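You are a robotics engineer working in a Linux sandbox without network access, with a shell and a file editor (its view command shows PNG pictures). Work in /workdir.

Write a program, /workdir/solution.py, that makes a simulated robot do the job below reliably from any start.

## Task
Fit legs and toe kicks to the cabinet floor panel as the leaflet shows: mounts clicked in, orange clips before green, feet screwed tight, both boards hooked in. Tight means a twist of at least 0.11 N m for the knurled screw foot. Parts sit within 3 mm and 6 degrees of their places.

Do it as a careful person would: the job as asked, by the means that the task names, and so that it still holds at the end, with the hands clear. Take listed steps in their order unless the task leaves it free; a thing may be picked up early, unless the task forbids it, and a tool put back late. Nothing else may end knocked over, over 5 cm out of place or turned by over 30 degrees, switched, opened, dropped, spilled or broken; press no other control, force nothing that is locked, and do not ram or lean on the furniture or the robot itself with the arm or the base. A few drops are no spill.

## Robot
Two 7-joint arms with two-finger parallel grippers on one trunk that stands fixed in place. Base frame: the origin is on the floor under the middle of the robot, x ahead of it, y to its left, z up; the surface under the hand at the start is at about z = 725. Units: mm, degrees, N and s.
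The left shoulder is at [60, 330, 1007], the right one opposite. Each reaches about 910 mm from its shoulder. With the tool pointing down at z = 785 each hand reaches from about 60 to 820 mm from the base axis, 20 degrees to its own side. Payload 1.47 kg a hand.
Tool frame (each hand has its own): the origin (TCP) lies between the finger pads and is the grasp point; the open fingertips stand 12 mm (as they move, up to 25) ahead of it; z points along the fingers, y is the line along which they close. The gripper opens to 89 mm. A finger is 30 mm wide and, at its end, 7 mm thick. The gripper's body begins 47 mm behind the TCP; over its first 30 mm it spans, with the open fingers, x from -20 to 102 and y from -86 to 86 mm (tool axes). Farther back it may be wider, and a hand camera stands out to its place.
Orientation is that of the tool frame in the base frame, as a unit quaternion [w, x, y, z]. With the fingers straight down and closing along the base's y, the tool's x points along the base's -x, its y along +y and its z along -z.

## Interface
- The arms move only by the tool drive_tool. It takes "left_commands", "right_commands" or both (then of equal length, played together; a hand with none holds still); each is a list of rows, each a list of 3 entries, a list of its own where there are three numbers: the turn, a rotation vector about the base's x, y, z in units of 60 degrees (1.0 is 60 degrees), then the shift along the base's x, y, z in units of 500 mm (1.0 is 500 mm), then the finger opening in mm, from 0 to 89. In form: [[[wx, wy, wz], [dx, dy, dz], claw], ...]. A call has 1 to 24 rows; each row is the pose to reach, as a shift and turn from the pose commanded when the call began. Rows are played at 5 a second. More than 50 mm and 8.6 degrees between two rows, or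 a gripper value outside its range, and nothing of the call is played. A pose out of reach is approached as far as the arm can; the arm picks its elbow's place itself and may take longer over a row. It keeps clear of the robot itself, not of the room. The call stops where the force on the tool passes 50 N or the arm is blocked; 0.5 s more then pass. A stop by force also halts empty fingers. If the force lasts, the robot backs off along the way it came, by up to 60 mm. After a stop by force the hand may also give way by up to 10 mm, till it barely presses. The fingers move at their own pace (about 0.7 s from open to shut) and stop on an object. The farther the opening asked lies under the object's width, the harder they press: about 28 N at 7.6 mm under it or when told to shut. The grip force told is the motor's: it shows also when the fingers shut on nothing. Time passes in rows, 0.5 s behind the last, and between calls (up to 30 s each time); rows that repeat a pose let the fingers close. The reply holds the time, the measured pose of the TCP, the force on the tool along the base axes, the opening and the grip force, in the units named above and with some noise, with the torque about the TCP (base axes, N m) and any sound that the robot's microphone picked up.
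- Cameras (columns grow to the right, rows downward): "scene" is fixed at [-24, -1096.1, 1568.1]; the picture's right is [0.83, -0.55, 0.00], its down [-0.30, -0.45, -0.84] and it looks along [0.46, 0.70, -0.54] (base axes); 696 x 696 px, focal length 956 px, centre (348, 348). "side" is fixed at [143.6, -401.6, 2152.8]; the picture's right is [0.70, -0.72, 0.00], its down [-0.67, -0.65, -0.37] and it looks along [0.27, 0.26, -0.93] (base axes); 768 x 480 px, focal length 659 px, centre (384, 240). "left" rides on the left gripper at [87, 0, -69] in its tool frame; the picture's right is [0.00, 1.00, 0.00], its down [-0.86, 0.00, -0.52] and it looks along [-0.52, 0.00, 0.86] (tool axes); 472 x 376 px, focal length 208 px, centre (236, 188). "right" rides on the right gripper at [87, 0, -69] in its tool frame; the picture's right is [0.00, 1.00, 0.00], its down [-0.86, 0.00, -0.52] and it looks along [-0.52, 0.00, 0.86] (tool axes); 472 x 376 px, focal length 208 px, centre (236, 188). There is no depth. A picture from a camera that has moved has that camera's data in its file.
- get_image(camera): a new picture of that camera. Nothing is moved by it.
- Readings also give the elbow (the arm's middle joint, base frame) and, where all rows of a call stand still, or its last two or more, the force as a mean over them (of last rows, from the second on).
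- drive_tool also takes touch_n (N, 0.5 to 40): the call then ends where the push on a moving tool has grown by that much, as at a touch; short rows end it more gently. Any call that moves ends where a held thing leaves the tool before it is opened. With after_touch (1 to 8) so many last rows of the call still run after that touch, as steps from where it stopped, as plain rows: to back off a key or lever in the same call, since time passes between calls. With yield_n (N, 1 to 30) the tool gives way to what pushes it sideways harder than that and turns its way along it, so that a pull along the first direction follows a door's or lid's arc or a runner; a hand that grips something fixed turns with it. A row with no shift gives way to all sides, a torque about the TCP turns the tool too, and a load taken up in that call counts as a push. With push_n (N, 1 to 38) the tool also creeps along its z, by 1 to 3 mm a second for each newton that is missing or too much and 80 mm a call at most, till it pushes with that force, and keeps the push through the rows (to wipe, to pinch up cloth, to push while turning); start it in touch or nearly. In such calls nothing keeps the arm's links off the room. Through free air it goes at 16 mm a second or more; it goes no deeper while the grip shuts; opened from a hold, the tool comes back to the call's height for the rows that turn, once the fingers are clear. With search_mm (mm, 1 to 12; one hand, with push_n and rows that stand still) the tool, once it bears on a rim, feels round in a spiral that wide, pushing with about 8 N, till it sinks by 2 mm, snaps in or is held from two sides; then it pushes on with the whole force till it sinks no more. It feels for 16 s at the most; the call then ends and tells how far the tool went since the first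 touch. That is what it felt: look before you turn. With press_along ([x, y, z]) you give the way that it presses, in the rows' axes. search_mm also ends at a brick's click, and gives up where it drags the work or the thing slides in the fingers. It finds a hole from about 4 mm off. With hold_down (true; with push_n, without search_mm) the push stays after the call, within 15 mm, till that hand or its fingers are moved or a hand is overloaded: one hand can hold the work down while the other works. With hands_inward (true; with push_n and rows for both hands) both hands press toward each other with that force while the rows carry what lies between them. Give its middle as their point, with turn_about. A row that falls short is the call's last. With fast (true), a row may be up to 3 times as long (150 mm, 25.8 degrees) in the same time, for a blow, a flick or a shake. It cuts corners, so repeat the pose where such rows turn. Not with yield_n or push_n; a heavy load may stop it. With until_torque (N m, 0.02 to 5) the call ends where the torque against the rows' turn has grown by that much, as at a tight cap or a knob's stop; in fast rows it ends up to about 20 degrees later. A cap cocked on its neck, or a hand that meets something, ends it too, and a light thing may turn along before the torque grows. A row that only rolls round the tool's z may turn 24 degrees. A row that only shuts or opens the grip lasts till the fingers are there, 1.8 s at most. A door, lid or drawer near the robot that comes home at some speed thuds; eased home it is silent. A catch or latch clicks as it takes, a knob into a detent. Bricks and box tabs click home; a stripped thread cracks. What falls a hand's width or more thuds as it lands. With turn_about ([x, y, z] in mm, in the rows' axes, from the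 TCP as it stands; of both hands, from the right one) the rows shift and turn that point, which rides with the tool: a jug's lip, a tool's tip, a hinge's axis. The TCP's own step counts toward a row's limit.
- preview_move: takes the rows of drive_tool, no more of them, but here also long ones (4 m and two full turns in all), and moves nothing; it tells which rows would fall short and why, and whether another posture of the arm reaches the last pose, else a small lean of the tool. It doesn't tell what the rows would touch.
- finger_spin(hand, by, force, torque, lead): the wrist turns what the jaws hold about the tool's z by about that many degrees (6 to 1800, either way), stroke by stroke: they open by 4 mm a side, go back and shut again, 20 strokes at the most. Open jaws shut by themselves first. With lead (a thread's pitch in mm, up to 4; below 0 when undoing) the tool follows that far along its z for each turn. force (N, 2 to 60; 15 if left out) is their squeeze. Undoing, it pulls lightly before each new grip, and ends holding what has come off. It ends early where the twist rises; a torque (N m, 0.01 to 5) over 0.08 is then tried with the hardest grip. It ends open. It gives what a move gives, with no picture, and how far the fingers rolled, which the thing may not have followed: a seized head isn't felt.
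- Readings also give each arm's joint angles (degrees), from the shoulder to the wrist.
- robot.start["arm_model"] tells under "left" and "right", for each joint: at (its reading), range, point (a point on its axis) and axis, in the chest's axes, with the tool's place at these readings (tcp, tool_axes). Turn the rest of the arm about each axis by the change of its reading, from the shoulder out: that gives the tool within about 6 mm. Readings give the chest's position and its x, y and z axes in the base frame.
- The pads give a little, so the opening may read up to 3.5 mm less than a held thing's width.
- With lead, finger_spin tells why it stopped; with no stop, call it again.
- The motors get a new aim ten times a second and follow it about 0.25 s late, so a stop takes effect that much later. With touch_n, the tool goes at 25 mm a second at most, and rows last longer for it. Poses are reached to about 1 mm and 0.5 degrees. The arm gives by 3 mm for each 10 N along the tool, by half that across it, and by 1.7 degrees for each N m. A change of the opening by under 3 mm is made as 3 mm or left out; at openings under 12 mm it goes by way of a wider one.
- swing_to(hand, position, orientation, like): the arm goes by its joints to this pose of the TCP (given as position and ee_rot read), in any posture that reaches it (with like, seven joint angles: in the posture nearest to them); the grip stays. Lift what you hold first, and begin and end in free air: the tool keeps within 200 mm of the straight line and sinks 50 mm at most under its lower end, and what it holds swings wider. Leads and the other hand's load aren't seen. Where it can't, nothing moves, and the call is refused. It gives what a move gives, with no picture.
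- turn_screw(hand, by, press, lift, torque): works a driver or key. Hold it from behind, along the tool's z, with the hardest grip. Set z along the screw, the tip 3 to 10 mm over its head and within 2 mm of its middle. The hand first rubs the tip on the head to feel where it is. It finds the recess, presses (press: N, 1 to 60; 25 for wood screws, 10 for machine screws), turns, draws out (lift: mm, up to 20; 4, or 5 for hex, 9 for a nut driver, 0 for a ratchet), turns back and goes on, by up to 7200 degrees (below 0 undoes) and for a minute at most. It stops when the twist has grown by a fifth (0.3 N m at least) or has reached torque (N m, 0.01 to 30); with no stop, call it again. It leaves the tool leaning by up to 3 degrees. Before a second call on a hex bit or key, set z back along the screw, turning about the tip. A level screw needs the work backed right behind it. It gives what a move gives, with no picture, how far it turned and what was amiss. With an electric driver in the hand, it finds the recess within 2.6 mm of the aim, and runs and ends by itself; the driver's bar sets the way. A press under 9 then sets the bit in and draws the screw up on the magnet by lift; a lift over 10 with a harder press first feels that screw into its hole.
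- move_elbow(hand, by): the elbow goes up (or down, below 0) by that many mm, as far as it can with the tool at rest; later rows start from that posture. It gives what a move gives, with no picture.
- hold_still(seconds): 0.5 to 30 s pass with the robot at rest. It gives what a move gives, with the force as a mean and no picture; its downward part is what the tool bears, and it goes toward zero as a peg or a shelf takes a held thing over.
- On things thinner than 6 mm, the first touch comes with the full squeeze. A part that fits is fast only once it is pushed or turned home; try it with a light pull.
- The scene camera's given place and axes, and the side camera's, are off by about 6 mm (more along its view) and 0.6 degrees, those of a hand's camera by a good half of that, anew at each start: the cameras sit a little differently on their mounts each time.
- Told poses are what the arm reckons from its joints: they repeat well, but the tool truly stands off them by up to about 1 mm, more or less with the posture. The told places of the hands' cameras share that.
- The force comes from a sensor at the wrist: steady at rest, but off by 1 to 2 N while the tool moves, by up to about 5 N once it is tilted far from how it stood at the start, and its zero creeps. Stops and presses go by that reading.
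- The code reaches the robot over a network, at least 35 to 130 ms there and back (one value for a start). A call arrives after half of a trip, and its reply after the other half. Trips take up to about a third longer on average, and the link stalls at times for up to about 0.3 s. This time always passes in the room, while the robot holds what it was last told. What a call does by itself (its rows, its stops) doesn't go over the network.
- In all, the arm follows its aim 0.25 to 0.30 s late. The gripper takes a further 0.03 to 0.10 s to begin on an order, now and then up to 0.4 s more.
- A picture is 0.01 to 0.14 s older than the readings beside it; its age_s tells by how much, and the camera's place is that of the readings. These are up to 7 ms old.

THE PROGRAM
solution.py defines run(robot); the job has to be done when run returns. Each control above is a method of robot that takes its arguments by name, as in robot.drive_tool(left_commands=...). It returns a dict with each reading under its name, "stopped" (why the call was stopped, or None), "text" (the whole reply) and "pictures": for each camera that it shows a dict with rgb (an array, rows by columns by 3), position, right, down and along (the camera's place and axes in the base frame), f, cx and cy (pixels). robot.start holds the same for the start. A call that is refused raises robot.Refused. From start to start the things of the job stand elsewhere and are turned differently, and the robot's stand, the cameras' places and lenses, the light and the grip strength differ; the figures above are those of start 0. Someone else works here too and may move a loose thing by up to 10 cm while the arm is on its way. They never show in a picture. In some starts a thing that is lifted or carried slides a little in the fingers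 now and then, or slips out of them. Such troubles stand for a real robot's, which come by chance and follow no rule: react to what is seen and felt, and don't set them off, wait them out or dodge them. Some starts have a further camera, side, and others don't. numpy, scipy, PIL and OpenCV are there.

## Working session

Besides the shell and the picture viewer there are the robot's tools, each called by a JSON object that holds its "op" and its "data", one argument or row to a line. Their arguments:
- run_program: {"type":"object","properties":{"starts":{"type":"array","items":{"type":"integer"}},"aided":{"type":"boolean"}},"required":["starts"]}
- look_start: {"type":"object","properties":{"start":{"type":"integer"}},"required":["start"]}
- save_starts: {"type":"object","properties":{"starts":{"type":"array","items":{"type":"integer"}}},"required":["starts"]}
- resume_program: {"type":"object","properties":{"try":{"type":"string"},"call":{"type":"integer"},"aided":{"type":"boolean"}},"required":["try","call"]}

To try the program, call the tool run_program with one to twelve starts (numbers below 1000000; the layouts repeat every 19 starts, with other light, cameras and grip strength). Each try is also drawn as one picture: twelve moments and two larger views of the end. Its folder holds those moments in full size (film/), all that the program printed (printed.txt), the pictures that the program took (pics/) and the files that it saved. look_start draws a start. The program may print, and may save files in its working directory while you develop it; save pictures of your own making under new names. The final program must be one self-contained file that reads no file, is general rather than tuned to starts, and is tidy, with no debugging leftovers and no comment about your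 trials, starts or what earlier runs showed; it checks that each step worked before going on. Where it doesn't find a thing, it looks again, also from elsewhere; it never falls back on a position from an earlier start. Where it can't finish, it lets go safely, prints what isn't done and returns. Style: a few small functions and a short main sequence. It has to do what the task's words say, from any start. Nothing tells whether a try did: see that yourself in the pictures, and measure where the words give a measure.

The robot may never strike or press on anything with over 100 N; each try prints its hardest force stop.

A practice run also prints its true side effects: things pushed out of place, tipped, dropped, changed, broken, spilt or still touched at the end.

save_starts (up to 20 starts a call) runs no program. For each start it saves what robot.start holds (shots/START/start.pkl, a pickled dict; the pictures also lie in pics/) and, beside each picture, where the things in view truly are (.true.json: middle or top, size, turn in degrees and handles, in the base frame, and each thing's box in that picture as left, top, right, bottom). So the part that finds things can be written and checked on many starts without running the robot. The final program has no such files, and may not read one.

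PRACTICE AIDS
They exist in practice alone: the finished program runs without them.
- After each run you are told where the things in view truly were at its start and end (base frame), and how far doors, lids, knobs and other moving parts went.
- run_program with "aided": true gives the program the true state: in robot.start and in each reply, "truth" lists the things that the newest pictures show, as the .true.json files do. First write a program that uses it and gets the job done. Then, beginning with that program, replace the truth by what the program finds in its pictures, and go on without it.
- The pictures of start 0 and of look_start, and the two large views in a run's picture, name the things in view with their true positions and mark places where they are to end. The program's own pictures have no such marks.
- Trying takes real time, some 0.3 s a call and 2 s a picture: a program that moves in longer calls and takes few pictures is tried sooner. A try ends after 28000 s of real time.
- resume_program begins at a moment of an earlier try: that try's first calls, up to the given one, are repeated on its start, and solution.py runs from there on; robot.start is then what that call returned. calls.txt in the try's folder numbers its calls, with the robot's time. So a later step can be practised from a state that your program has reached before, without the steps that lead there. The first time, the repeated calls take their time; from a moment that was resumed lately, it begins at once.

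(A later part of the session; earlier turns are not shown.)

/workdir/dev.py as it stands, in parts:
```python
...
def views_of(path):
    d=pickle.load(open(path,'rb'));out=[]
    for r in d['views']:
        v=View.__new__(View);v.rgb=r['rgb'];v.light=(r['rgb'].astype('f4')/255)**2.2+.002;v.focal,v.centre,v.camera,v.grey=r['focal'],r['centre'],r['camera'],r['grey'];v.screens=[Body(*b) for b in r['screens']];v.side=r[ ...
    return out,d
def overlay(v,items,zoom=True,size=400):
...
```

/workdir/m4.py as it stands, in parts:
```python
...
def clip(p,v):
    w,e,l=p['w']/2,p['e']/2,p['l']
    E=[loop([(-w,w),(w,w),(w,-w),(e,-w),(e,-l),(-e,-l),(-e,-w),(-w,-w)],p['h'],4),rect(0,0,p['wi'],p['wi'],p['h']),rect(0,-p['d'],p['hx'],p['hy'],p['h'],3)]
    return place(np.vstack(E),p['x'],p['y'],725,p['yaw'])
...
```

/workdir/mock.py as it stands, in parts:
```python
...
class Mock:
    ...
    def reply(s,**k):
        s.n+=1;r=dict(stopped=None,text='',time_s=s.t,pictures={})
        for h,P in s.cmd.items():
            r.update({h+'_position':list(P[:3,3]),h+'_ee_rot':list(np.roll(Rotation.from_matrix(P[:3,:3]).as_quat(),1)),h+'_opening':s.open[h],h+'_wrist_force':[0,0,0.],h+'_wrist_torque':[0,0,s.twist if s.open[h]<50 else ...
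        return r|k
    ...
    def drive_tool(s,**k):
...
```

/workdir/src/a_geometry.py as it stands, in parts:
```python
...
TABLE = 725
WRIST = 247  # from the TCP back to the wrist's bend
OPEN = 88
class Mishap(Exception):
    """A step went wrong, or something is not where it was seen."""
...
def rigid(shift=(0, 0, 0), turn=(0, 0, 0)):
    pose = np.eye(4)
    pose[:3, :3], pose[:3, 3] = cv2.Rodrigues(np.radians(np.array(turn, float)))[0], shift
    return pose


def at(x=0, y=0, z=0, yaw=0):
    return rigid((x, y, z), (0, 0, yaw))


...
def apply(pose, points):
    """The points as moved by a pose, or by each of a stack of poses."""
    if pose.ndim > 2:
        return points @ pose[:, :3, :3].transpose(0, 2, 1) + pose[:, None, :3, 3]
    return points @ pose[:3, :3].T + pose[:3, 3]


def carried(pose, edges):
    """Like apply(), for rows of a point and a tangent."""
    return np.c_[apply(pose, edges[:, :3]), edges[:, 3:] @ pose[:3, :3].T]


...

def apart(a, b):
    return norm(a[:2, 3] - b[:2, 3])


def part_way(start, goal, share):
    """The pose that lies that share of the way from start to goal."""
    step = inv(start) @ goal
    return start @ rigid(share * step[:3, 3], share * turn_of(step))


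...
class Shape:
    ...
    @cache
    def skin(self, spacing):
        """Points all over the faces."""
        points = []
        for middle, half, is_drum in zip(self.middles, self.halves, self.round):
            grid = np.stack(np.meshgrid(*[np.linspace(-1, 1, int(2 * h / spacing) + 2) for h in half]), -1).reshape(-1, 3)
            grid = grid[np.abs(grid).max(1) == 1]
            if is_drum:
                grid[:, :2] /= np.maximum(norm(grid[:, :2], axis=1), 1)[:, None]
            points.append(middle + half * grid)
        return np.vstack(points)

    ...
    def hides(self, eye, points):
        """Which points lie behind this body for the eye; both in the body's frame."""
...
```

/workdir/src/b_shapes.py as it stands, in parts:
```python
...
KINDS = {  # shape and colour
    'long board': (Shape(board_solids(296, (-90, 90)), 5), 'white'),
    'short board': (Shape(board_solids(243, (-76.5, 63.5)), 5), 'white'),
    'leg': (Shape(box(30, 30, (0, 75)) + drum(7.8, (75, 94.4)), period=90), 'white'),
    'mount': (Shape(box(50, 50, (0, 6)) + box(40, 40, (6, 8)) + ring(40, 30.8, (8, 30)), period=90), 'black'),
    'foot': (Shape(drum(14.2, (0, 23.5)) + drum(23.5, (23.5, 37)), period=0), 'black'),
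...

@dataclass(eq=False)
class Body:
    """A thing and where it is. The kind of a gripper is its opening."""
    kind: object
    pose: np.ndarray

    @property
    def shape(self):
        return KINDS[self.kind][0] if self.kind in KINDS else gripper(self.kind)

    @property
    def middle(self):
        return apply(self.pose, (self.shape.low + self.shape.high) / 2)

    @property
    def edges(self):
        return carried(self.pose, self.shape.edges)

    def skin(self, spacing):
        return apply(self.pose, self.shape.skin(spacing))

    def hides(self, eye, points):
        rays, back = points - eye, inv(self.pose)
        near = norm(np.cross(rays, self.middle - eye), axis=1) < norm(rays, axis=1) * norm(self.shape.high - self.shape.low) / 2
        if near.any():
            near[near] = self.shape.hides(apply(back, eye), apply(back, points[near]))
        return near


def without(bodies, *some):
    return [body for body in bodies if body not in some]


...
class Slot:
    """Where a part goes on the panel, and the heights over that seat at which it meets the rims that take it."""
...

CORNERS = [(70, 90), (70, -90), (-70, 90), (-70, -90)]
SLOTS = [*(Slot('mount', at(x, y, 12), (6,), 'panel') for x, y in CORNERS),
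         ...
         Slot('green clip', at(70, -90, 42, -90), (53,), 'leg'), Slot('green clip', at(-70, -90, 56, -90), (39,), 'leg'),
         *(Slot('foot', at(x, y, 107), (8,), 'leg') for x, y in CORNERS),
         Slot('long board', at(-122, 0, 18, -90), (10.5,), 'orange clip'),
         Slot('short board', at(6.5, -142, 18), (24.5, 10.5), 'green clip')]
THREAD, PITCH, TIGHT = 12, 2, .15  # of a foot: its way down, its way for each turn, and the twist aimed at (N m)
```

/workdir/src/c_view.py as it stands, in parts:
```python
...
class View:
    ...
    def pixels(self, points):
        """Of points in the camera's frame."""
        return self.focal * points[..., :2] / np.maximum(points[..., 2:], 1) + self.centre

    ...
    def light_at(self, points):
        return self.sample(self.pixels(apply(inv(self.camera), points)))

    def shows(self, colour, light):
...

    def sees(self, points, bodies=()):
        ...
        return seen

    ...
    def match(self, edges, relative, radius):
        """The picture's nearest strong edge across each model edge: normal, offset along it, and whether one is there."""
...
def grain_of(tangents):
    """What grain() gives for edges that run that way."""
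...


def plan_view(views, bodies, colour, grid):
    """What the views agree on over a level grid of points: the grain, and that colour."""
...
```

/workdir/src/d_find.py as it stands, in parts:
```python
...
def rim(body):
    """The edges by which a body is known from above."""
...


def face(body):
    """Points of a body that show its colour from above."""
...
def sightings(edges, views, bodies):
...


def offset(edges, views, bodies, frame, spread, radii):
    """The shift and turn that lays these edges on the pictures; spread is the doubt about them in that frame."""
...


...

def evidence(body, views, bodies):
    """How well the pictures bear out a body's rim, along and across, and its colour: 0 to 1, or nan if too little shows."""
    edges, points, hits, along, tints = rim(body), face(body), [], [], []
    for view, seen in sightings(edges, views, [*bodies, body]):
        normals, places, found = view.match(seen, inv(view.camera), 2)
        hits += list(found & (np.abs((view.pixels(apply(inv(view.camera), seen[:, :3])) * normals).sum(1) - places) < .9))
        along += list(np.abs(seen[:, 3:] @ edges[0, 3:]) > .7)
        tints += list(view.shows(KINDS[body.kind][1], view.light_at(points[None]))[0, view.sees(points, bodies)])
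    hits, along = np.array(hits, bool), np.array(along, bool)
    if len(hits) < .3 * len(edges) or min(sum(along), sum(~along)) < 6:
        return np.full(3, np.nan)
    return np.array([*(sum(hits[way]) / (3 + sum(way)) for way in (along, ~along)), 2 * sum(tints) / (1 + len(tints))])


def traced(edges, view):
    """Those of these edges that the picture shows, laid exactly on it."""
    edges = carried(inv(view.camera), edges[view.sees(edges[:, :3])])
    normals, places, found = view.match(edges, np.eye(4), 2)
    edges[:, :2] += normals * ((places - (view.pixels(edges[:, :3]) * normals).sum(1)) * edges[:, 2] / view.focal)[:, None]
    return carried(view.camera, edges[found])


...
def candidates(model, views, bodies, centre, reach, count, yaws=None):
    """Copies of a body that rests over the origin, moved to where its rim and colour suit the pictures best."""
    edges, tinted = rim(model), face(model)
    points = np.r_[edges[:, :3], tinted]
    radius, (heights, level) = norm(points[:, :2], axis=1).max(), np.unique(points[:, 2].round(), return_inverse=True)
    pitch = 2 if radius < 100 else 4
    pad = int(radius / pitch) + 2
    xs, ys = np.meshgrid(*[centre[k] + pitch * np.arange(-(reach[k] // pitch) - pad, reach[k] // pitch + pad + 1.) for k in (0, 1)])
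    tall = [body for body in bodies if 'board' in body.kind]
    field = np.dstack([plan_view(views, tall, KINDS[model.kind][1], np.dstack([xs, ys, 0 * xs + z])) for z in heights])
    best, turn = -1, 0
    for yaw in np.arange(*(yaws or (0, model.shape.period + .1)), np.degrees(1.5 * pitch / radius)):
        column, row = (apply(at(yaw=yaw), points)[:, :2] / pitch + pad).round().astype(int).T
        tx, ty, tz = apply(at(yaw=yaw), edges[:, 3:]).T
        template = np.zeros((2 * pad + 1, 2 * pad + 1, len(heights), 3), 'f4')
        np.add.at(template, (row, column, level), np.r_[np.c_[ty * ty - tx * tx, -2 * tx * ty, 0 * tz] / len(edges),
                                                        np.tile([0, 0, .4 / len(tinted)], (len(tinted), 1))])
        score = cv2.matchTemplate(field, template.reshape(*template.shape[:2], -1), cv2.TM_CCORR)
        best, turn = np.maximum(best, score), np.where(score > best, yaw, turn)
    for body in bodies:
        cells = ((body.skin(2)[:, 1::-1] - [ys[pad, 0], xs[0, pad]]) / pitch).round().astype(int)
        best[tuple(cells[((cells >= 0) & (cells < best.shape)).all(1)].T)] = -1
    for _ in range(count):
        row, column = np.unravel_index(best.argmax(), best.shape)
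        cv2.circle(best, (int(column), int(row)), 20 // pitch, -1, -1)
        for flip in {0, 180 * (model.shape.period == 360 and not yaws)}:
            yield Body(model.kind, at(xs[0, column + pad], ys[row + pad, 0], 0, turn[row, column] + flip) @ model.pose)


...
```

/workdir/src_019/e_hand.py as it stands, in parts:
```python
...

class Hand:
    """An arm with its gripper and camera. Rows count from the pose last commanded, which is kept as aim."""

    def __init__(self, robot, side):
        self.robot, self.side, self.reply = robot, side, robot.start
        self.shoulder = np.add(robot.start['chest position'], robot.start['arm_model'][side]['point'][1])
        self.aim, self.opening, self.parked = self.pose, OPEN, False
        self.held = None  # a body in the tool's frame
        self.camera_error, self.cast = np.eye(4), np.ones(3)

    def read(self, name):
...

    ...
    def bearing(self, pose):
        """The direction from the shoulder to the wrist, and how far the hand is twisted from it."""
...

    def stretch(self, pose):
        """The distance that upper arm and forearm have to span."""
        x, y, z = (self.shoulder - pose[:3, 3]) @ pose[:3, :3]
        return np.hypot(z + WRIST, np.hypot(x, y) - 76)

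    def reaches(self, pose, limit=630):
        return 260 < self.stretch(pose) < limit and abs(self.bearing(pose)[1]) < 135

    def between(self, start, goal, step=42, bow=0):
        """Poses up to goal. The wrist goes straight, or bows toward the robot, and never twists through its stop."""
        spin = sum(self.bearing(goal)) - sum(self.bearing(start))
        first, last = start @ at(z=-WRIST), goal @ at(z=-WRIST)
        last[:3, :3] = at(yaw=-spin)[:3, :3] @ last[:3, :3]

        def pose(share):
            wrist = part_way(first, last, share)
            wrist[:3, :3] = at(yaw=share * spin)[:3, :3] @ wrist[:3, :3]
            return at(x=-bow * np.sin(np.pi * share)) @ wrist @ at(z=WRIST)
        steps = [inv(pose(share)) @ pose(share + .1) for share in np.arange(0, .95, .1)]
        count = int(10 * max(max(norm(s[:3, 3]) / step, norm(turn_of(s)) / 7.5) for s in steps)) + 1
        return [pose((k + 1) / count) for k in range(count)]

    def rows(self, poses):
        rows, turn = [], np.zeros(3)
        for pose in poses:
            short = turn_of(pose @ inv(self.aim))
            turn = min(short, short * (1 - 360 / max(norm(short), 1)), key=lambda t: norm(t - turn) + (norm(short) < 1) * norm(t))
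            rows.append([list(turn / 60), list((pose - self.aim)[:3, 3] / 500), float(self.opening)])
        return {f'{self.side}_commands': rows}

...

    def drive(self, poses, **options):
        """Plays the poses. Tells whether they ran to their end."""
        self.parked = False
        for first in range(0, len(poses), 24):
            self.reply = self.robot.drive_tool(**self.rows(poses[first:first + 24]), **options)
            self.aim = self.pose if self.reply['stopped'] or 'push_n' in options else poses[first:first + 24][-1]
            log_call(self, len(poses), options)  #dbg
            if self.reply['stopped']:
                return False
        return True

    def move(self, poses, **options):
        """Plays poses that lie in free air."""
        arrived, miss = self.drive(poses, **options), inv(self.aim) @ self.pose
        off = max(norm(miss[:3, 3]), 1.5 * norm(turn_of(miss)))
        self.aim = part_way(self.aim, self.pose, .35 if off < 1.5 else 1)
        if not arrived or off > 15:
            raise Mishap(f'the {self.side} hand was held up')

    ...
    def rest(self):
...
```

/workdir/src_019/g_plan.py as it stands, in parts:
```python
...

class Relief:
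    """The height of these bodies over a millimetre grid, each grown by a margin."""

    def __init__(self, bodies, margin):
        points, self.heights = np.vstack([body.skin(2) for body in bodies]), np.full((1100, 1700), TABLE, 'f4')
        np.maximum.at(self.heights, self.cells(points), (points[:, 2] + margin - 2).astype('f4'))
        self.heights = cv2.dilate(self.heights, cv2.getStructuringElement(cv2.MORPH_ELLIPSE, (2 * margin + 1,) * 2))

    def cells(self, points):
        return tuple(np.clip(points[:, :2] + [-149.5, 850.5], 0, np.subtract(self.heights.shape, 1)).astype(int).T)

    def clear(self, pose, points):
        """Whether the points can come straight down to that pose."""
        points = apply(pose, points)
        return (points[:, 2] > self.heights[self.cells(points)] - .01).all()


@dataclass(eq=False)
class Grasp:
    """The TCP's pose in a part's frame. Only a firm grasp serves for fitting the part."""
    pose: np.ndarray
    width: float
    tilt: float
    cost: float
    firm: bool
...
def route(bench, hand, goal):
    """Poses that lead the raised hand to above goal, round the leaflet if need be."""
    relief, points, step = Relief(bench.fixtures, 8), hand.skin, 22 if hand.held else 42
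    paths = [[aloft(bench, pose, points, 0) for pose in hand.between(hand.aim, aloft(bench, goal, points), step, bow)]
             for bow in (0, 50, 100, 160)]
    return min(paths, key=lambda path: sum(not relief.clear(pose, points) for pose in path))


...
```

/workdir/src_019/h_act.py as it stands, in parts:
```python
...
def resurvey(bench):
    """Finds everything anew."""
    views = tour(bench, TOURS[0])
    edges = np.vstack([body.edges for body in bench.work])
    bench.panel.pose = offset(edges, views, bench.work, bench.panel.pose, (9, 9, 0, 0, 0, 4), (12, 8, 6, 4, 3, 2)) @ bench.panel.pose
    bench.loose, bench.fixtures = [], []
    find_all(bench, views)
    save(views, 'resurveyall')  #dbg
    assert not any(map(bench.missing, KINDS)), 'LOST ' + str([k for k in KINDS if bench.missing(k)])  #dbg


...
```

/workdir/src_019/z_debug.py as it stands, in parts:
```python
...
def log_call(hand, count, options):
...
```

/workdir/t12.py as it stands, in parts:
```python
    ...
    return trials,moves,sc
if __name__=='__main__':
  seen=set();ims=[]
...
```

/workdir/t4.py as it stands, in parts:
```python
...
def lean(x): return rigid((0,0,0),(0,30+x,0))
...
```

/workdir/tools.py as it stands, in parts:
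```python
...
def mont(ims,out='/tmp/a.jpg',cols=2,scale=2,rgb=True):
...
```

```bash
cd /workdir; python3 - <<'E'
def edit(p,*pairs):
    s=open(p).read()
    for a,b in pairs:
        if isinstance(a,tuple):
            i=s.index(a[0]);j=s.index(a[1],i) if a[1] else len(s);s=s[:i]+b+s[j:]
        else:
            assert a in s,(p,a);s=s.replace(a,b)
    open(p,'w').write(s)
open('ed.py','w').write('''def edit(p,*pairs):
    s=open(p).read()
    for a,b in pairs:
        if isinstance(a,tuple):
            i=s.index(a[0]);j=s.index(a[1],i) if a[1] else len(s);s=s[:i]+b+s[j:]
        else:
            assert a in s,(p,a);s=s.replace(a,b)
    open(p,'w').write(s)
''')
edit('src/a_geometry.py',('''def apart(a, b):''','''def lean(pose):
    return np.degrees(np.arccos(min(pose[2, 2], 1)))


def apart(a, b):'''))
edit('src/b_shapes.py',
('''def without(bodies''','''class Relief:
    """The height of these bodies over a millimetre grid, each widened by a margin."""

    def __init__(self, bodies, margin):
        points, self.heights = np.vstack([body.skin(2) for body in bodies]), np.full((1100, 1700), TABLE, 'f4')
        np.maximum.at(self.heights.ravel(), self.cells(points), points[:, 2].astype('f4'))
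        self.heights = cv2.dilate(self.heights, cv2.getStructuringElement(cv2.MORPH_ELLIPSE, (2 * margin + 1,) * 2))
        self.margin = margin

    def cells(self, points):
        return np.clip(points[..., :2] + [-149.5, 850.5], 0, [1099, 1699]).astype(int) @ [1700, 1]

    def under(self, points, shifts=np.zeros(2)):
        """The heights under the points, for each of the shifts (x, y)."""
        return self.heights.take(self.cells(points) + shifts.round().astype(int)[..., None, :] @ [1700, 1], mode='clip')

    def clear(self, pose, points):
        """Whether the points can come straight down to that pose."""
        points = apply(pose, points)
        heights = self.under(points)
        return (points[:, 2] > heights + (self.margin - 2) * (heights > TABLE) - .01).all()


def without(bodies'''),
('''    def skin(self, spacing):
        return apply(self.pose''','''    @property
    def astray(self):
        """Whether a loose part leans, or lies on something."""
        return lean(self.pose) > 1 or self.pose[2, 3] > TABLE + 8

    def skin(self, spacing):
        return apply(self.pose'''),
("CORNERS = [(70, 90), (70, -90), (-70, 90), (-70, -90)]","CORNERS = [(70, -90), (-70, -90), (70, 90), (-70, 90)]"),
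("Slot('foot', at(x, y, 107)","Slot('foot', at(x, -y, 107)"),
("12, 2, .15","12, 2, .17"))

edit('src/e_hand.py',
('''        self.held = None  # a body in the tool's frame
''','''        self.held, self.marks = None, None  # a body in the tool's frame, and in its own frame the edges that show
'''),
(("    def stretch(self","    def rows("),'''    def stretch(self, pose):
        """The distance that upper arm and forearm have to span."""
        x, y, z = np.einsum('...i,...ij->j...', self.shoulder - pose[..., :3, 3], pose[..., :3, :3])
        return np.hypot(z + WRIST, np.hypot(x, y) - 76)

    def reaches(self, pose, limit=630):
        return 260 < self.stretch(pose) < limit and abs(self.bearing(pose)[1]) < 135

    def way(self, start, goal, shares):
        """The poses at these shares of the way. The wrist goes straight, and never twists through its stop."""
        spin = sum(self.bearing(goal)) - sum(self.bearing(start))
        first, last = start @ at(z=-WRIST), goal @ at(z=-WRIST)
        last[:3, :3] = at(yaw=-spin)[:3, :3] @ last[:3, :3]
        wrists = np.array([part_way(first, last, share) for share in shares])
        wrists[:, :3, :3] = [at(yaw=share * spin)[:3, :3] for share in shares] @ wrists[:, :3, :3]
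        return wrists @ at(z=WRIST)

    def between(self, start, goal, step=42):
        count = int(10 * paces(self.way(start, goal, np.linspace(0, 1, 11)), step).max()) + 1
        return list(self.way(start, goal, np.arange(1, count + 1) / count))

'''),
('''class Hand:''','''def paces(poses, step):
    """How many rows each pose lies from the one before it."""
    turns = Rotation.from_matrix((inv(poses[:-1]) @ poses[1:])[:, :3, :3]).magnitude()
    return np.maximum(norm(np.diff(poses[:, :3, 3], axis=0), axis=1) / step, np.degrees(turns) / 7.5)


class Hand:'''),
(("    def drive(self","    def move("),'''    def drive(self, poses, **options):
        """Plays the poses. Tells whether they ran to their end."""
        self.parked = False
        poses = poses if 'fast' in options else self.between(self.aim, poses[0]) + poses[1:]
        for first in range(0, len(poses), 24):
            self.reply = self.robot.drive_tool(**self.rows(poses[first:first + 24]), **options)
            self.aim = self.pose if self.reply['stopped'] or 'push_n' in options else poses[first:first + 24][-1]
            self.heard += self.reply.get('heard') or ''
            log_call(self, len(poses), options)  #dbg
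            if self.held and self.read('opening') < 6:
                raise Mishap(f'a {self.held.kind} slipped out of the fingers')
            if self.reply['stopped']:
                return False
        return True

'''),
("self.aim, self.opening, self.parked = self.pose, OPEN, False","self.aim, self.opening, self.parked, self.heard = self.pose, OPEN, False, ''"),
)

edit('src/d_find.py',
("def evidence(body, views, bodies):",'''def levelled(view, shift, point):
    """That shift, carried on along the line of sight till the point is back at its height."""
    ray = apply(shift, point) - view.camera[:3, 3]
    return at(*ray * (point - apply(shift, point))[2] / ray[2]) @ shift


def hits(view, edges):
    """Which of these edges the picture shows right there."""
    normals, places, found = view.match(edges, inv(view.camera), 2)
    return found & (np.abs((view.pixels(apply(inv(view.camera), edges[:, :3])) * normals).sum(1) - places) < .9)


def evidence(body, views, bodies):'''),
(("    edges, points, hits, along","def traced"),'''    edges, points, shown, along, tints = rim(body), face(body), [], [], []
    for view, seen in sightings(edges, views, [*bodies, body]):
        shown += list(hits(view, seen))
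        along += list(np.abs(seen[:, 3:] @ edges[0, 3:]) > .7)
        tints += list(view.shows(KINDS[body.kind][1], view.light_at(points[None]))[0, view.sees(points, bodies)])
    shown, along = np.array(shown, bool), np.array(along, bool)
    if len(shown) < .3 * len(edges) or min(sum(along), sum(~along)) < 6:
        return np.full(3, np.nan)
    return np.array([*(sum(shown[way]) / (3 + sum(way)) for way in (along, ~along)), 2 * sum(tints) / (1 + len(tints))])


'''),
("        tx, ty, tz = apply(at(yaw=yaw), edges[:, 3:]).T\n","        grains = grain_of(apply(at(yaw=yaw), edges[:, 3:]))\n"),
("np.c_[ty * ty - tx * tx, -2 * tx * ty, 0 * tz] / len(edges)","np.c_[grains, np.zeros(len(edges))] / len(edges)"),
)
open('src/d_find.py','a').write('''

def attitudes(kind):
    """Poses at all the leans and turns in which a dropped part can come to rest."""
    shape = KINDS[kind][0]
    step = min(12, 700 / norm(shape.high - shape.low))
    for tilt in range(0, {'mount': 181, 'foot': 181, 'leg': 121}.get(kind, 1 if 'board' in kind else 91), 10):
        turns = np.arange(0, shape.period or 1, 15 if tilt % 180 else step)
        for turn, yaw in itertools.product(turns, np.arange(0, 360 if tilt % 180 else 1, step)):
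            yield at(yaw=yaw) @ rigid(turn=(0, tilt, 0)) @ at(yaw=turn)


def stray_candidates(kind, views, bodies, centre, count):
    """The poses in which a part of this kind, lying anyhow near that centre, suits the pictures best."""
    shape, relief, pitch = KINDS[kind][0], Relief(bodies, 2), 4
    middle, low = (shape.low + shape.high) / 2, np.array([*centre - 240, TABLE])
    grid = low + pitch * np.mgrid[:121, :121, :45].transpose(3, 2, 1, 0)
    field = np.array([plan_view(views, bodies, KINDS[kind][1], level) for level in grid], 'f4') * [1, 1, .5]
    field *= (grid[..., 2] > relief.under(grid[0]) + 2)[..., None]
    places, found = grid[0, 40:81, 40:81].reshape(-1, 3), []
    edges, inner = (points[::1 + len(points) // 150] for points in (shape.edges, shape.skin(8)))
    for pose in attitudes(kind):
        pose = pose @ at(*-middle)
        shown = carried(pose, edges[~shape.hides(1000 * pose[2, :3], edges[:, :3])])
        points = apply(pose, inner) * [.85, .85, 1]
        heights = (relief.under(points, places[:, :2]) - points[:, 2]).max(1)
        spots = np.c_[places[:, :2], heights]
        cells = [((a / pitch).round() @ [1, 121, 121 ** 2]).astype(int) for a in (spots - low, shown[:, :3])]
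        weights = np.c_[grain_of(shown[:, 3:]), np.ones(len(shown))].astype('f4') / len(shown)
        scores = field.reshape(-1, 3).take(cells[0][:, None] + cells[1], 0, mode='clip').reshape(len(spots), -1) @ weights.ravel()
        found.append((scores.max(), at(*spots[scores.argmax()]) @ pose))
    chosen = []
    for _, pose in sorted(found, key=lambda entry: -entry[0]):
        if len(chosen) < count and all(norm((pose - other)[:3, 2:] * [50, 1]) > 14 for other in chosen):
            chosen.append(pose)
    return chosen


def settled(body, views, bodies):
    """A copy of a body, shifted and turned every way to suit the pictures, and how well they bear it out."""
    for radii in (6, 5, 4), (3, 3, 2, 2):
        body = Body(body.kind, offset(body.edges, views, [*bodies, body], at(*body.middle), (4, 4, 4, 9, 9, 9), radii) @ body.pose)
    shown = [hit for view, seen in sightings(body.edges, views, [*bodies, body]) for hit in hits(view, seen)]
    return body, sum(shown) / (len(shown) + 100)
''')
E
cat > t15.py <<'E'
from dev import *
def show(V,bodies,n=3):
    ims=[]
    for b in bodies:
        vs=sorted(V,key=lambda v:-v.sees(b.edges[:,:3],[b]).sum()/norm(v.camera[:3,3]-b.middle))[:n]
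        for v in vs:
            e=b.edges;ims.append(overlay(v,[(e[v.sees(e[:,:3],[b]),:3],(255,0,0))],size=250))
    return ims
if __name__=='__main__':
  ims=[]
  for run,kind,c in (('78','mount',(758,-140)),('81','mount',(535,-108)),('82','mount',(660,-9)),('84','leg',(771,-35))):
    f=glob.glob(f'runs/019_start{run}/resurveyall*')[-1];f=sorted(glob.glob(f'runs/019_start{run}/resurveyall*'))[-1]
    V,_=views_of(f);st=pickle.load(open(f.replace('resurveyall','state'),'rb'))
    old=[(70, 90), (70, -90), (-70, 90), (-70, -90)]
    bodies=[Body('panel',st['panel'])]+[Body('mount' if i<4 else 'leg',st['panel']@p) for i,p in st['filled'].items()]+[Body(*b) for b in st['loose']+st['fixtures']]
    V=sorted(V,key=lambda v:-v.sees(np.array([[*c,750.]])).sum()/norm(v.camera[:2,3]-c))[:5]
    t0=time.time();P=stray_candidates(kind,V,bodies,np.array(c),20);t1=time.time()
    R=[(*settled(Body(kind,p),V,bodies),k) for k,p in enumerate(P)];R.sort(key=lambda r:-r[1])
    print(run,round(t1-t0,1),round(time.time()-t1,1),*[(k,round(s,2),b.middle.round(),round(lean(b.pose))) for b,s,k in R[:5]])
    ims+=show(V,[R[0][0]])
  mont(ims,cols=6,scale=1)
E
python3 - <<'E'
s=open('/workdir/src/g_plan.py').read()
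i=s.index('class Relief');j=s.index('@dataclass')
open('/workdir/src/g_plan.py','w').write(s[:i]+s[j:])
E
python3 t15.py
```

```text
78 23.9 2.7 (17, 0.41, array([ 759., -153.,  805.]), 14) (1, 0.41, array([ 759., -153.,  805.]), 11) (16, 0.4, array([ 761., -147.,  809.]), 119) (6, 0.37, array([ 755., -154.,  801.]), 11) (18, 0.36, array([ 748., -152.,  797.]), 154)
81 21.2 2.6 (0, 0.79, array([547., -83., 758.]), 0) (5, 0.79, array([547., -83., 758.]), 0) (2, 0.79, array([547., -83., 758.]), 0) (4, 0.79, array([547., -83., 758.]), 0) (8, 0.79, array([546., -83., 758.]), 1)
82 24.9 2.7 (4, 0.8, array([660.,  -9., 753.]), 1) (15, 0.8, array([660.,  -9., 753.]), 1) (3, 0.8, array([660.,  -9., 753.]), 1) (2, 0.8, array([660.,  -9., 753.]), 1) (11, 0.8, array([660.,  -9., 753.]), 1)
84 17.9 1.9 (13, 0.5, array([839., -25., 740.]), 94) (1, 0.49, array([836.,  54., 741.]), 92) (18, 0.45, array([843., -86., 751.]), 74) (2, 0.42, array([835.,  -8., 751.]), 128) (8, 0.42, array([ 843., -105.,  747.]), 100)
```

View /tmp/a.jpg

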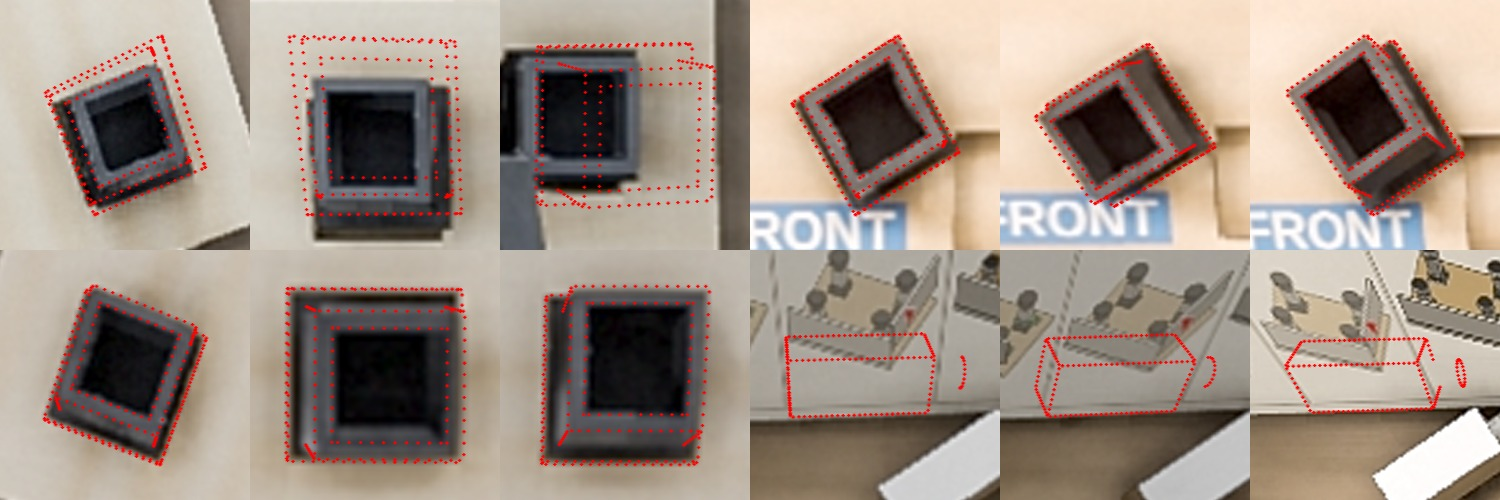

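```bash
cd /workdir && ls && wc -l src/*.py && cat build.py ed.py && cat src/a_geometry.py src/b_shapes.py
```

```text
build.py
cal0.pkl
cal1.pkl
cals.pkl
dev.py
e1.py
e2.py
e3.py
e4.py
e5.py
e6.py
e7.py
ed.py
fitx.py
lay.py
lg.sh
m1.py
m2.py
m3.py
m4.py
m5.py
mk.sh
mock.py
mot.py
p1.py
p2.py
pics
res.py
runs
s1.py
shots
solution.py
src
src_019
start0
t1.py
t10.py
t11.py
t12.py
t13.py
t14.py
t15.py
t2.py
t3.py
t4.py
t5.py
t6.py
t7.py
t8.py
t9.py
tools.py
v1.py
x1.py
x2.py
  142 src/a_geometry.py
  138 src/b_shapes.py
  100 src/c_view.py
  174 src/d_find.py
  134 src/e_hand.py
  125 src/f_bench.py
  163 src/g_plan.py
  287 src/h_act.py
   77 src/z_debug.py
 1340 total
import glob,sys,re
# build.py [extra.py | final]
arg=sys.argv[1] if len(sys.argv)>1 else None
parts=[open(f).read() for f in sorted(glob.glob('/workdir/src/*.py')) if not(arg=='final' and 'debug' in f)]
s=''.join(parts)
if arg=='final': s=''.join(l for l in s.splitlines(True) if not l.rstrip().endswith('#dbg'))
else:
    if arg: s+='\n\n'+open(arg).read()
    s+='\n\nmain = run\n\n\ndef run(robot):\n    debug_run(robot, main)\n'
compile(s,'solution.py','exec')
open('/workdir/solution.py','w').write(s);print(len(s.splitlines()),'lines')
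def edit(p,*pairs):
    s=open(p).read()
    for a,b in pairs:
        if isinstance(a,tuple):
            i=s.index(a[0]);j=s.index(a[1],i) if a[1] else len(s);s=s[:i]+b+s[j:]
        else:
            assert a in s,(p,a);s=s.replace(a,b)
    open(p,'w').write(s)
"""Fits mounts, legs, clips, feet and toe kicks to the cabinet floor panel. Units: mm, degrees, N."""
import itertools
from dataclasses import dataclass
from functools import cache

import cv2
import numpy as np
from numpy.linalg import inv, norm
from scipy.spatial.transform import Rotation

TABLE = 725
WRIST = 247  # from the TCP back to the wrist's bend
OPEN = 88


class Mishap(Exception):
    """A step went wrong, or something is not where it was seen."""


# ---------------------------------------------------------------- poses (4 x 4 matrices)

def rigid(shift=(0, 0, 0), turn=(0, 0, 0)):
    pose = np.eye(4)
    pose[:3, :3], pose[:3, 3] = cv2.Rodrigues(np.radians(np.array(turn, float)))[0], shift
    return pose


def at(x=0, y=0, z=0, yaw=0):
    return rigid((x, y, z), (0, 0, yaw))


def tool(yaw, tilt):
    """A hand that points down, with its camera toward yaw and its fingers swung that way by tilt."""
    return at(yaw=yaw) @ rigid(turn=(0, -tilt, 0)) @ np.diag([1, -1, -1, 1])


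def raised(pose, height):
    return at(z=height) @ pose


def apply(pose, points):
    """The points as moved by a pose, or by each of a stack of poses."""
    if pose.ndim > 2:
        return points @ pose[:, :3, :3].transpose(0, 2, 1) + pose[:, None, :3, 3]
    return points @ pose[:3, :3].T + pose[:3, 3]


def carried(pose, edges):
    """Like apply(), for rows of a point and a tangent."""
    return np.c_[apply(pose, edges[:, :3]), edges[:, 3:] @ pose[:3, :3].T]


def turn_of(pose):
    return Rotation.from_matrix(pose[:3, :3]).as_rotvec(degrees=True)


def heading(vector):
    return np.degrees(np.arctan2(vector[1], vector[0]))


def lean(pose):
    return np.degrees(np.arccos(min(pose[2, 2], 1)))


def apart(a, b):
    return norm(a[:2, 3] - b[:2, 3])


def part_way(start, goal, share):
    """The pose that lies that share of the way from start to goal."""
    step = inv(start) @ goal
    return start @ rigid(share * step[:3, 3], share * turn_of(step))


# ---------------------------------------------------------------- shapes

def box(x, y, z):
    """A solid row: middle, half size, 0. Each argument is a width about zero or a (low, high) pair."""
    low, high = np.array([(-s / 2, s / 2) if np.isscalar(s) else sorted(s) for s in (x, y, z)]).T
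    return [[*(low + high) / 2, *(high - low) / 2, 0]]


def drum(radius, z, x=0, y=0):
    """A solid row like that of box(), for an upright cylinder."""
    return [[x, y, np.mean(z), radius, radius, (z[1] - z[0]) / 2, 1]]


def ring(outer, inner, z):
    return [row for s in (-.5, .5) for row in
            box((s * inner, s * outer), outer, z) + box(inner, (s * inner, s * outer), z)]


class Shape:
    """Boxes and drums in one piece, with points (and tangents) along its edges. It looks the same every period degrees."""

    def __init__(self, solids, spacing=3., period=360):
        self.solids, self.period = np.array(solids, float), period
        self.middles, self.halves, self.round = self.solids[:, :3], self.solids[:, 3:6], self.solids[:, 6] > 0
        self.low, self.high = (self.middles - self.halves).min(0), (self.middles + self.halves).max(0)
        self.edges = np.vstack([self.solid_edges(row, spacing) for row in self.solids])

    def solid_edges(self, row, spacing):
        middle, half, rows = row[:3], row[3:6], []
        if row[6]:
            a = np.linspace(0, 2 * np.pi, int(2 * np.pi * half[0] / spacing) + 4, endpoint=False)
            out, tangent = np.c_[np.cos(a), np.sin(a), 0 * a], np.c_[-np.sin(a), np.cos(a), 0 * a]
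            rows = [np.c_[middle + out * half[0] + [0, 0, s * half[2]], tangent, out] for s in (-1, 1)]
        else:
            for axis, s, t in itertools.product(range(3), (-1, 1), (-1, 1)):
                tangent, u, v = np.roll(np.eye(3), -axis, 0)
                count = int(round(2 * half[axis] / spacing))
                steps = ((np.arange(count) + .5) / max(count, 1) * 2 - 1)[:, None]
                rows.append(np.c_[middle + (s * u + t * v + steps * tangent) * half, np.tile([*tangent, *u], (count, 1))])
        rows = np.vstack(rows)
        u, v = rows[:, 6:] * .1, np.cross(rows[:, 3:6], rows[:, 6:]) * .1
        filled = sum(self.contains(rows[:, :3] + s * u + t * v) for s in (-1, 1) for t in (-1, 1))
        return rows[filled == 1, :6]

    @cache
    def skin(self, spacing):
        """Points all over the faces."""
        points = []
        for middle, half, is_drum in zip(self.middles, self.halves, self.round):
            grid = np.stack(np.meshgrid(*[np.linspace(-1, 1, int(2 * h / spacing) + 2) for h in half]), -1).reshape(-1, 3)
            grid = grid[np.abs(grid).max(1) == 1]
            if is_drum:
                grid[:, :2] /= np.maximum(norm(grid[:, :2], axis=1), 1)[:, None]
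            points.append(middle + half * grid)
        return np.vstack(points)

    def contains(self, points):
        d = np.abs(points[:, None] - self.middles) / self.halves
        return ((d.max(2) < 1) & ~(self.round & (np.hypot(d[..., 0], d[..., 1]) > 1))).any(1)

    def hides(self, eye, points):
        """Which points lie behind this body for the eye; both in the body's frame."""
        start, ray = (eye - self.middles) / (self.halves - .2), (points - eye)[:, None] / (self.halves - .2) + 1e-9
        near, far = -start / ray - 1 / np.abs(ray), -start / ray + 1 / np.abs(ray)
        a, b = (ray[..., :2] ** 2).sum(2), (ray * start)[..., :2].sum(2)
        root = np.sqrt(np.maximum(b * b - a * ((start[:, :2] ** 2).sum(1) - 1), 0))
        near[:, self.round, 0], far[:, self.round, 0] = ((-b - root) / a)[:, self.round], ((root - b) / a)[:, self.round]
        return (np.maximum(near.max(2), 0) < np.minimum(far.min(2), 1)).any(1)


def panel_solids():
    solids = box(260, 300, (0, 12))
    for y in ((-150, -115.3), (-64.7, 64.7), (115.3, 150)):
        solids += box(260, y, (12, 18))
    for x, y in itertools.product(((-130, -95.3), (-44.7, 44.7), (95.3, 130)), ((-115.3, -64.7), (64.7, 115.3))):
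        solids += box(x, y, (12, 18))
    return solids + box((-96.7, -73), 89.6, (18, 18.2))


def board_solids(length, pins):
    return box(length, 12, (0, 100)) + [row for x in pins for row in
                                        box((x - 9, x + 9), (6, 22), (58, 72)) + drum(3, (27.5, 58), x, 16)]


def finger_reach(opening):
    """How far the fingertips stand ahead of the TCP."""
    return -29.9 + np.sqrt(55 ** 2 - (opening / 2 - 9) ** 2)


@cache
def gripper(opening):
    tip, gap = finger_reach(opening), opening / 2
    solids = box(44, 100, (-77, -47)) + box(80, 124, (-150, -70))
    for s in (-1, 1):
        for width, thickness, z in (30, 8, (tip - 18, tip)), (30, 14, (tip - 38, tip - 18)), \
                                   (32, 28, (tip - 52, tip - 36)), (36, 42, (-100, tip - 50)):
            solids += box(width, (s * gap, s * (gap + thickness)), z)
    return Shape(solids, 1000)


@cache
def hand_skin(opening):
    """Points all over the gripper, its camera and the wrist."""
    rest = (box((78, 118), 36, (-100, -55)) + box((40, 100), 30, (-130, -90)) + box((-62, -35), 44, (-118, -72))
            + drum(52, (-290, -150)))
    return np.r_[gripper(opening).skin(10), Shape(rest, 1000).skin(14)]


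CLIP = Shape(ring(40, 30.6, (0, 14)) + box((20, 32.35), 24.4, (0, 14)) + box((39.65, 44.6), 24.4, (0, 14))
             + box((32.35, 39.65), (5.2, 12.2), (0, 14)) + box((32.35, 39.65), (-12.2, -5.2), (0, 14)), 2.5)
KINDS = {  # shape and colour
    'long board': (Shape(board_solids(296, (-90, 90)), 5), 'white'),
    'short board': (Shape(board_solids(243, (-76.5, 63.5)), 5), 'white'),
    'leg': (Shape(box(30, 30, (0, 75)) + drum(7.8, (75, 94.4)), period=90), 'white'),
    'mount': (Shape(box(50, 50, (0, 6)) + box(40, 40, (6, 8)) + ring(40, 30.8, (8, 30)), period=90), 'black'),
    'foot': (Shape(drum(14.2, (0, 23.5)) + drum(23.5, (23.5, 37)), period=0), 'black'),
    'orange clip': (CLIP, 'orange'),
    'green clip': (CLIP, 'green'),
    'panel': (Shape(panel_solids(), 8), 'wood'),
    'stand': (Shape(box(80, (6.5, 27.5), (0, 20)) + box(80, (-27.5, -6.5), (0, 20)), 4, period=180), 'wood'),
    'leaflet': (Shape(box((0, .5), 428, (0, 320)), 20), 'white'),
    'next bay': (Shape(box(600, (0, 150), (0, 75)), 1000), None),
}


@dataclass(eq=False)
class Body:
    """A thing and where it is. The kind of a gripper is its opening."""
    kind: object
    pose: np.ndarray

    @property
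    def shape(self):
        return KINDS[self.kind][0] if self.kind in KINDS else gripper(self.kind)

    @property
    def middle(self):
        return apply(self.pose, (self.shape.low + self.shape.high) / 2)

    @property
    def edges(self):
        return carried(self.pose, self.shape.edges)

    @property
    def astray(self):
        """Whether a loose part leans, or lies on something."""
        return lean(self.pose) > 1 or self.pose[2, 3] > TABLE + 8

    def skin(self, spacing):
        return apply(self.pose, self.shape.skin(spacing))

    def hides(self, eye, points):
        rays, back = points - eye, inv(self.pose)
        near = norm(np.cross(rays, self.middle - eye), axis=1) < norm(rays, axis=1) * norm(self.shape.high - self.shape.low) / 2
        if near.any():
            near[near] = self.shape.hides(apply(back, eye), apply(back, points[near]))
        return near


class Relief:
    """The height of these bodies over a millimetre grid, each widened by a margin."""

    def __init__(self, bodies, margin):
        points, self.heights = np.vstack([body.skin(2) for body in bodies]), np.full((1100, 1700), TABLE, 'f4')
        np.maximum.at(self.heights.ravel(), self.cells(points), points[:, 2].astype('f4'))
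        self.heights = cv2.dilate(self.heights, cv2.getStructuringElement(cv2.MORPH_ELLIPSE, (2 * margin + 1,) * 2))
        self.margin = margin

    def cells(self, points):
        return np.clip(points[..., :2] + [-149.5, 850.5], 0, [1099, 1699]).astype(int) @ [1700, 1]

    def under(self, points, shifts=np.zeros(2)):
        """The heights under the points, for each of the shifts (x, y)."""
        return self.heights.take(self.cells(points) + shifts.round().astype(int)[..., None, :] @ [1700, 1], mode='clip')

    def clear(self, pose, points):
        """Whether the points can come straight down to that pose."""
        points = apply(pose, points)
        heights = self.under(points)
        return (points[:, 2] > heights + (self.margin - 2) * (heights > TABLE) - .01).all()


def without(bodies, *some):
    return [body for body in bodies if body not in some]


# ---------------------------------------------------------------- the leaflet's steps

@dataclass(eq=False)
class Slot:
    """Where a part goes on the panel, and the heights over that seat at which it meets the rims that take it."""
    kind: str
    seat: np.ndarray
    rims: tuple
    host: str


CORNERS = [(70, -90), (-70, -90), (70, 90), (-70, 90)]
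SLOTS = [*(Slot('mount', at(x, y, 12), (6,), 'panel') for x, y in CORNERS),
         *(Slot('leg', at(x, y, 20), (22,), 'mount') for x, y in CORNERS),
         *(Slot('orange clip', at(-70, y, 42, 180), (53,), 'leg') for y in (90, -90)),
         Slot('green clip', at(70, -90, 42, -90), (53,), 'leg'), Slot('green clip', at(-70, -90, 56, -90), (39,), 'leg'),
         *(Slot('foot', at(x, -y, 107), (8,), 'leg') for x, y in CORNERS),
         Slot('long board', at(-122, 0, 18, -90), (10.5,), 'orange clip'),
         Slot('short board', at(6.5, -142, 18), (24.5, 10.5), 'green clip')]
THREAD, PITCH, TIGHT = 12, 2, .17  # of a foot: its way down, its way for each turn, and the twist aimed at (N m)
```

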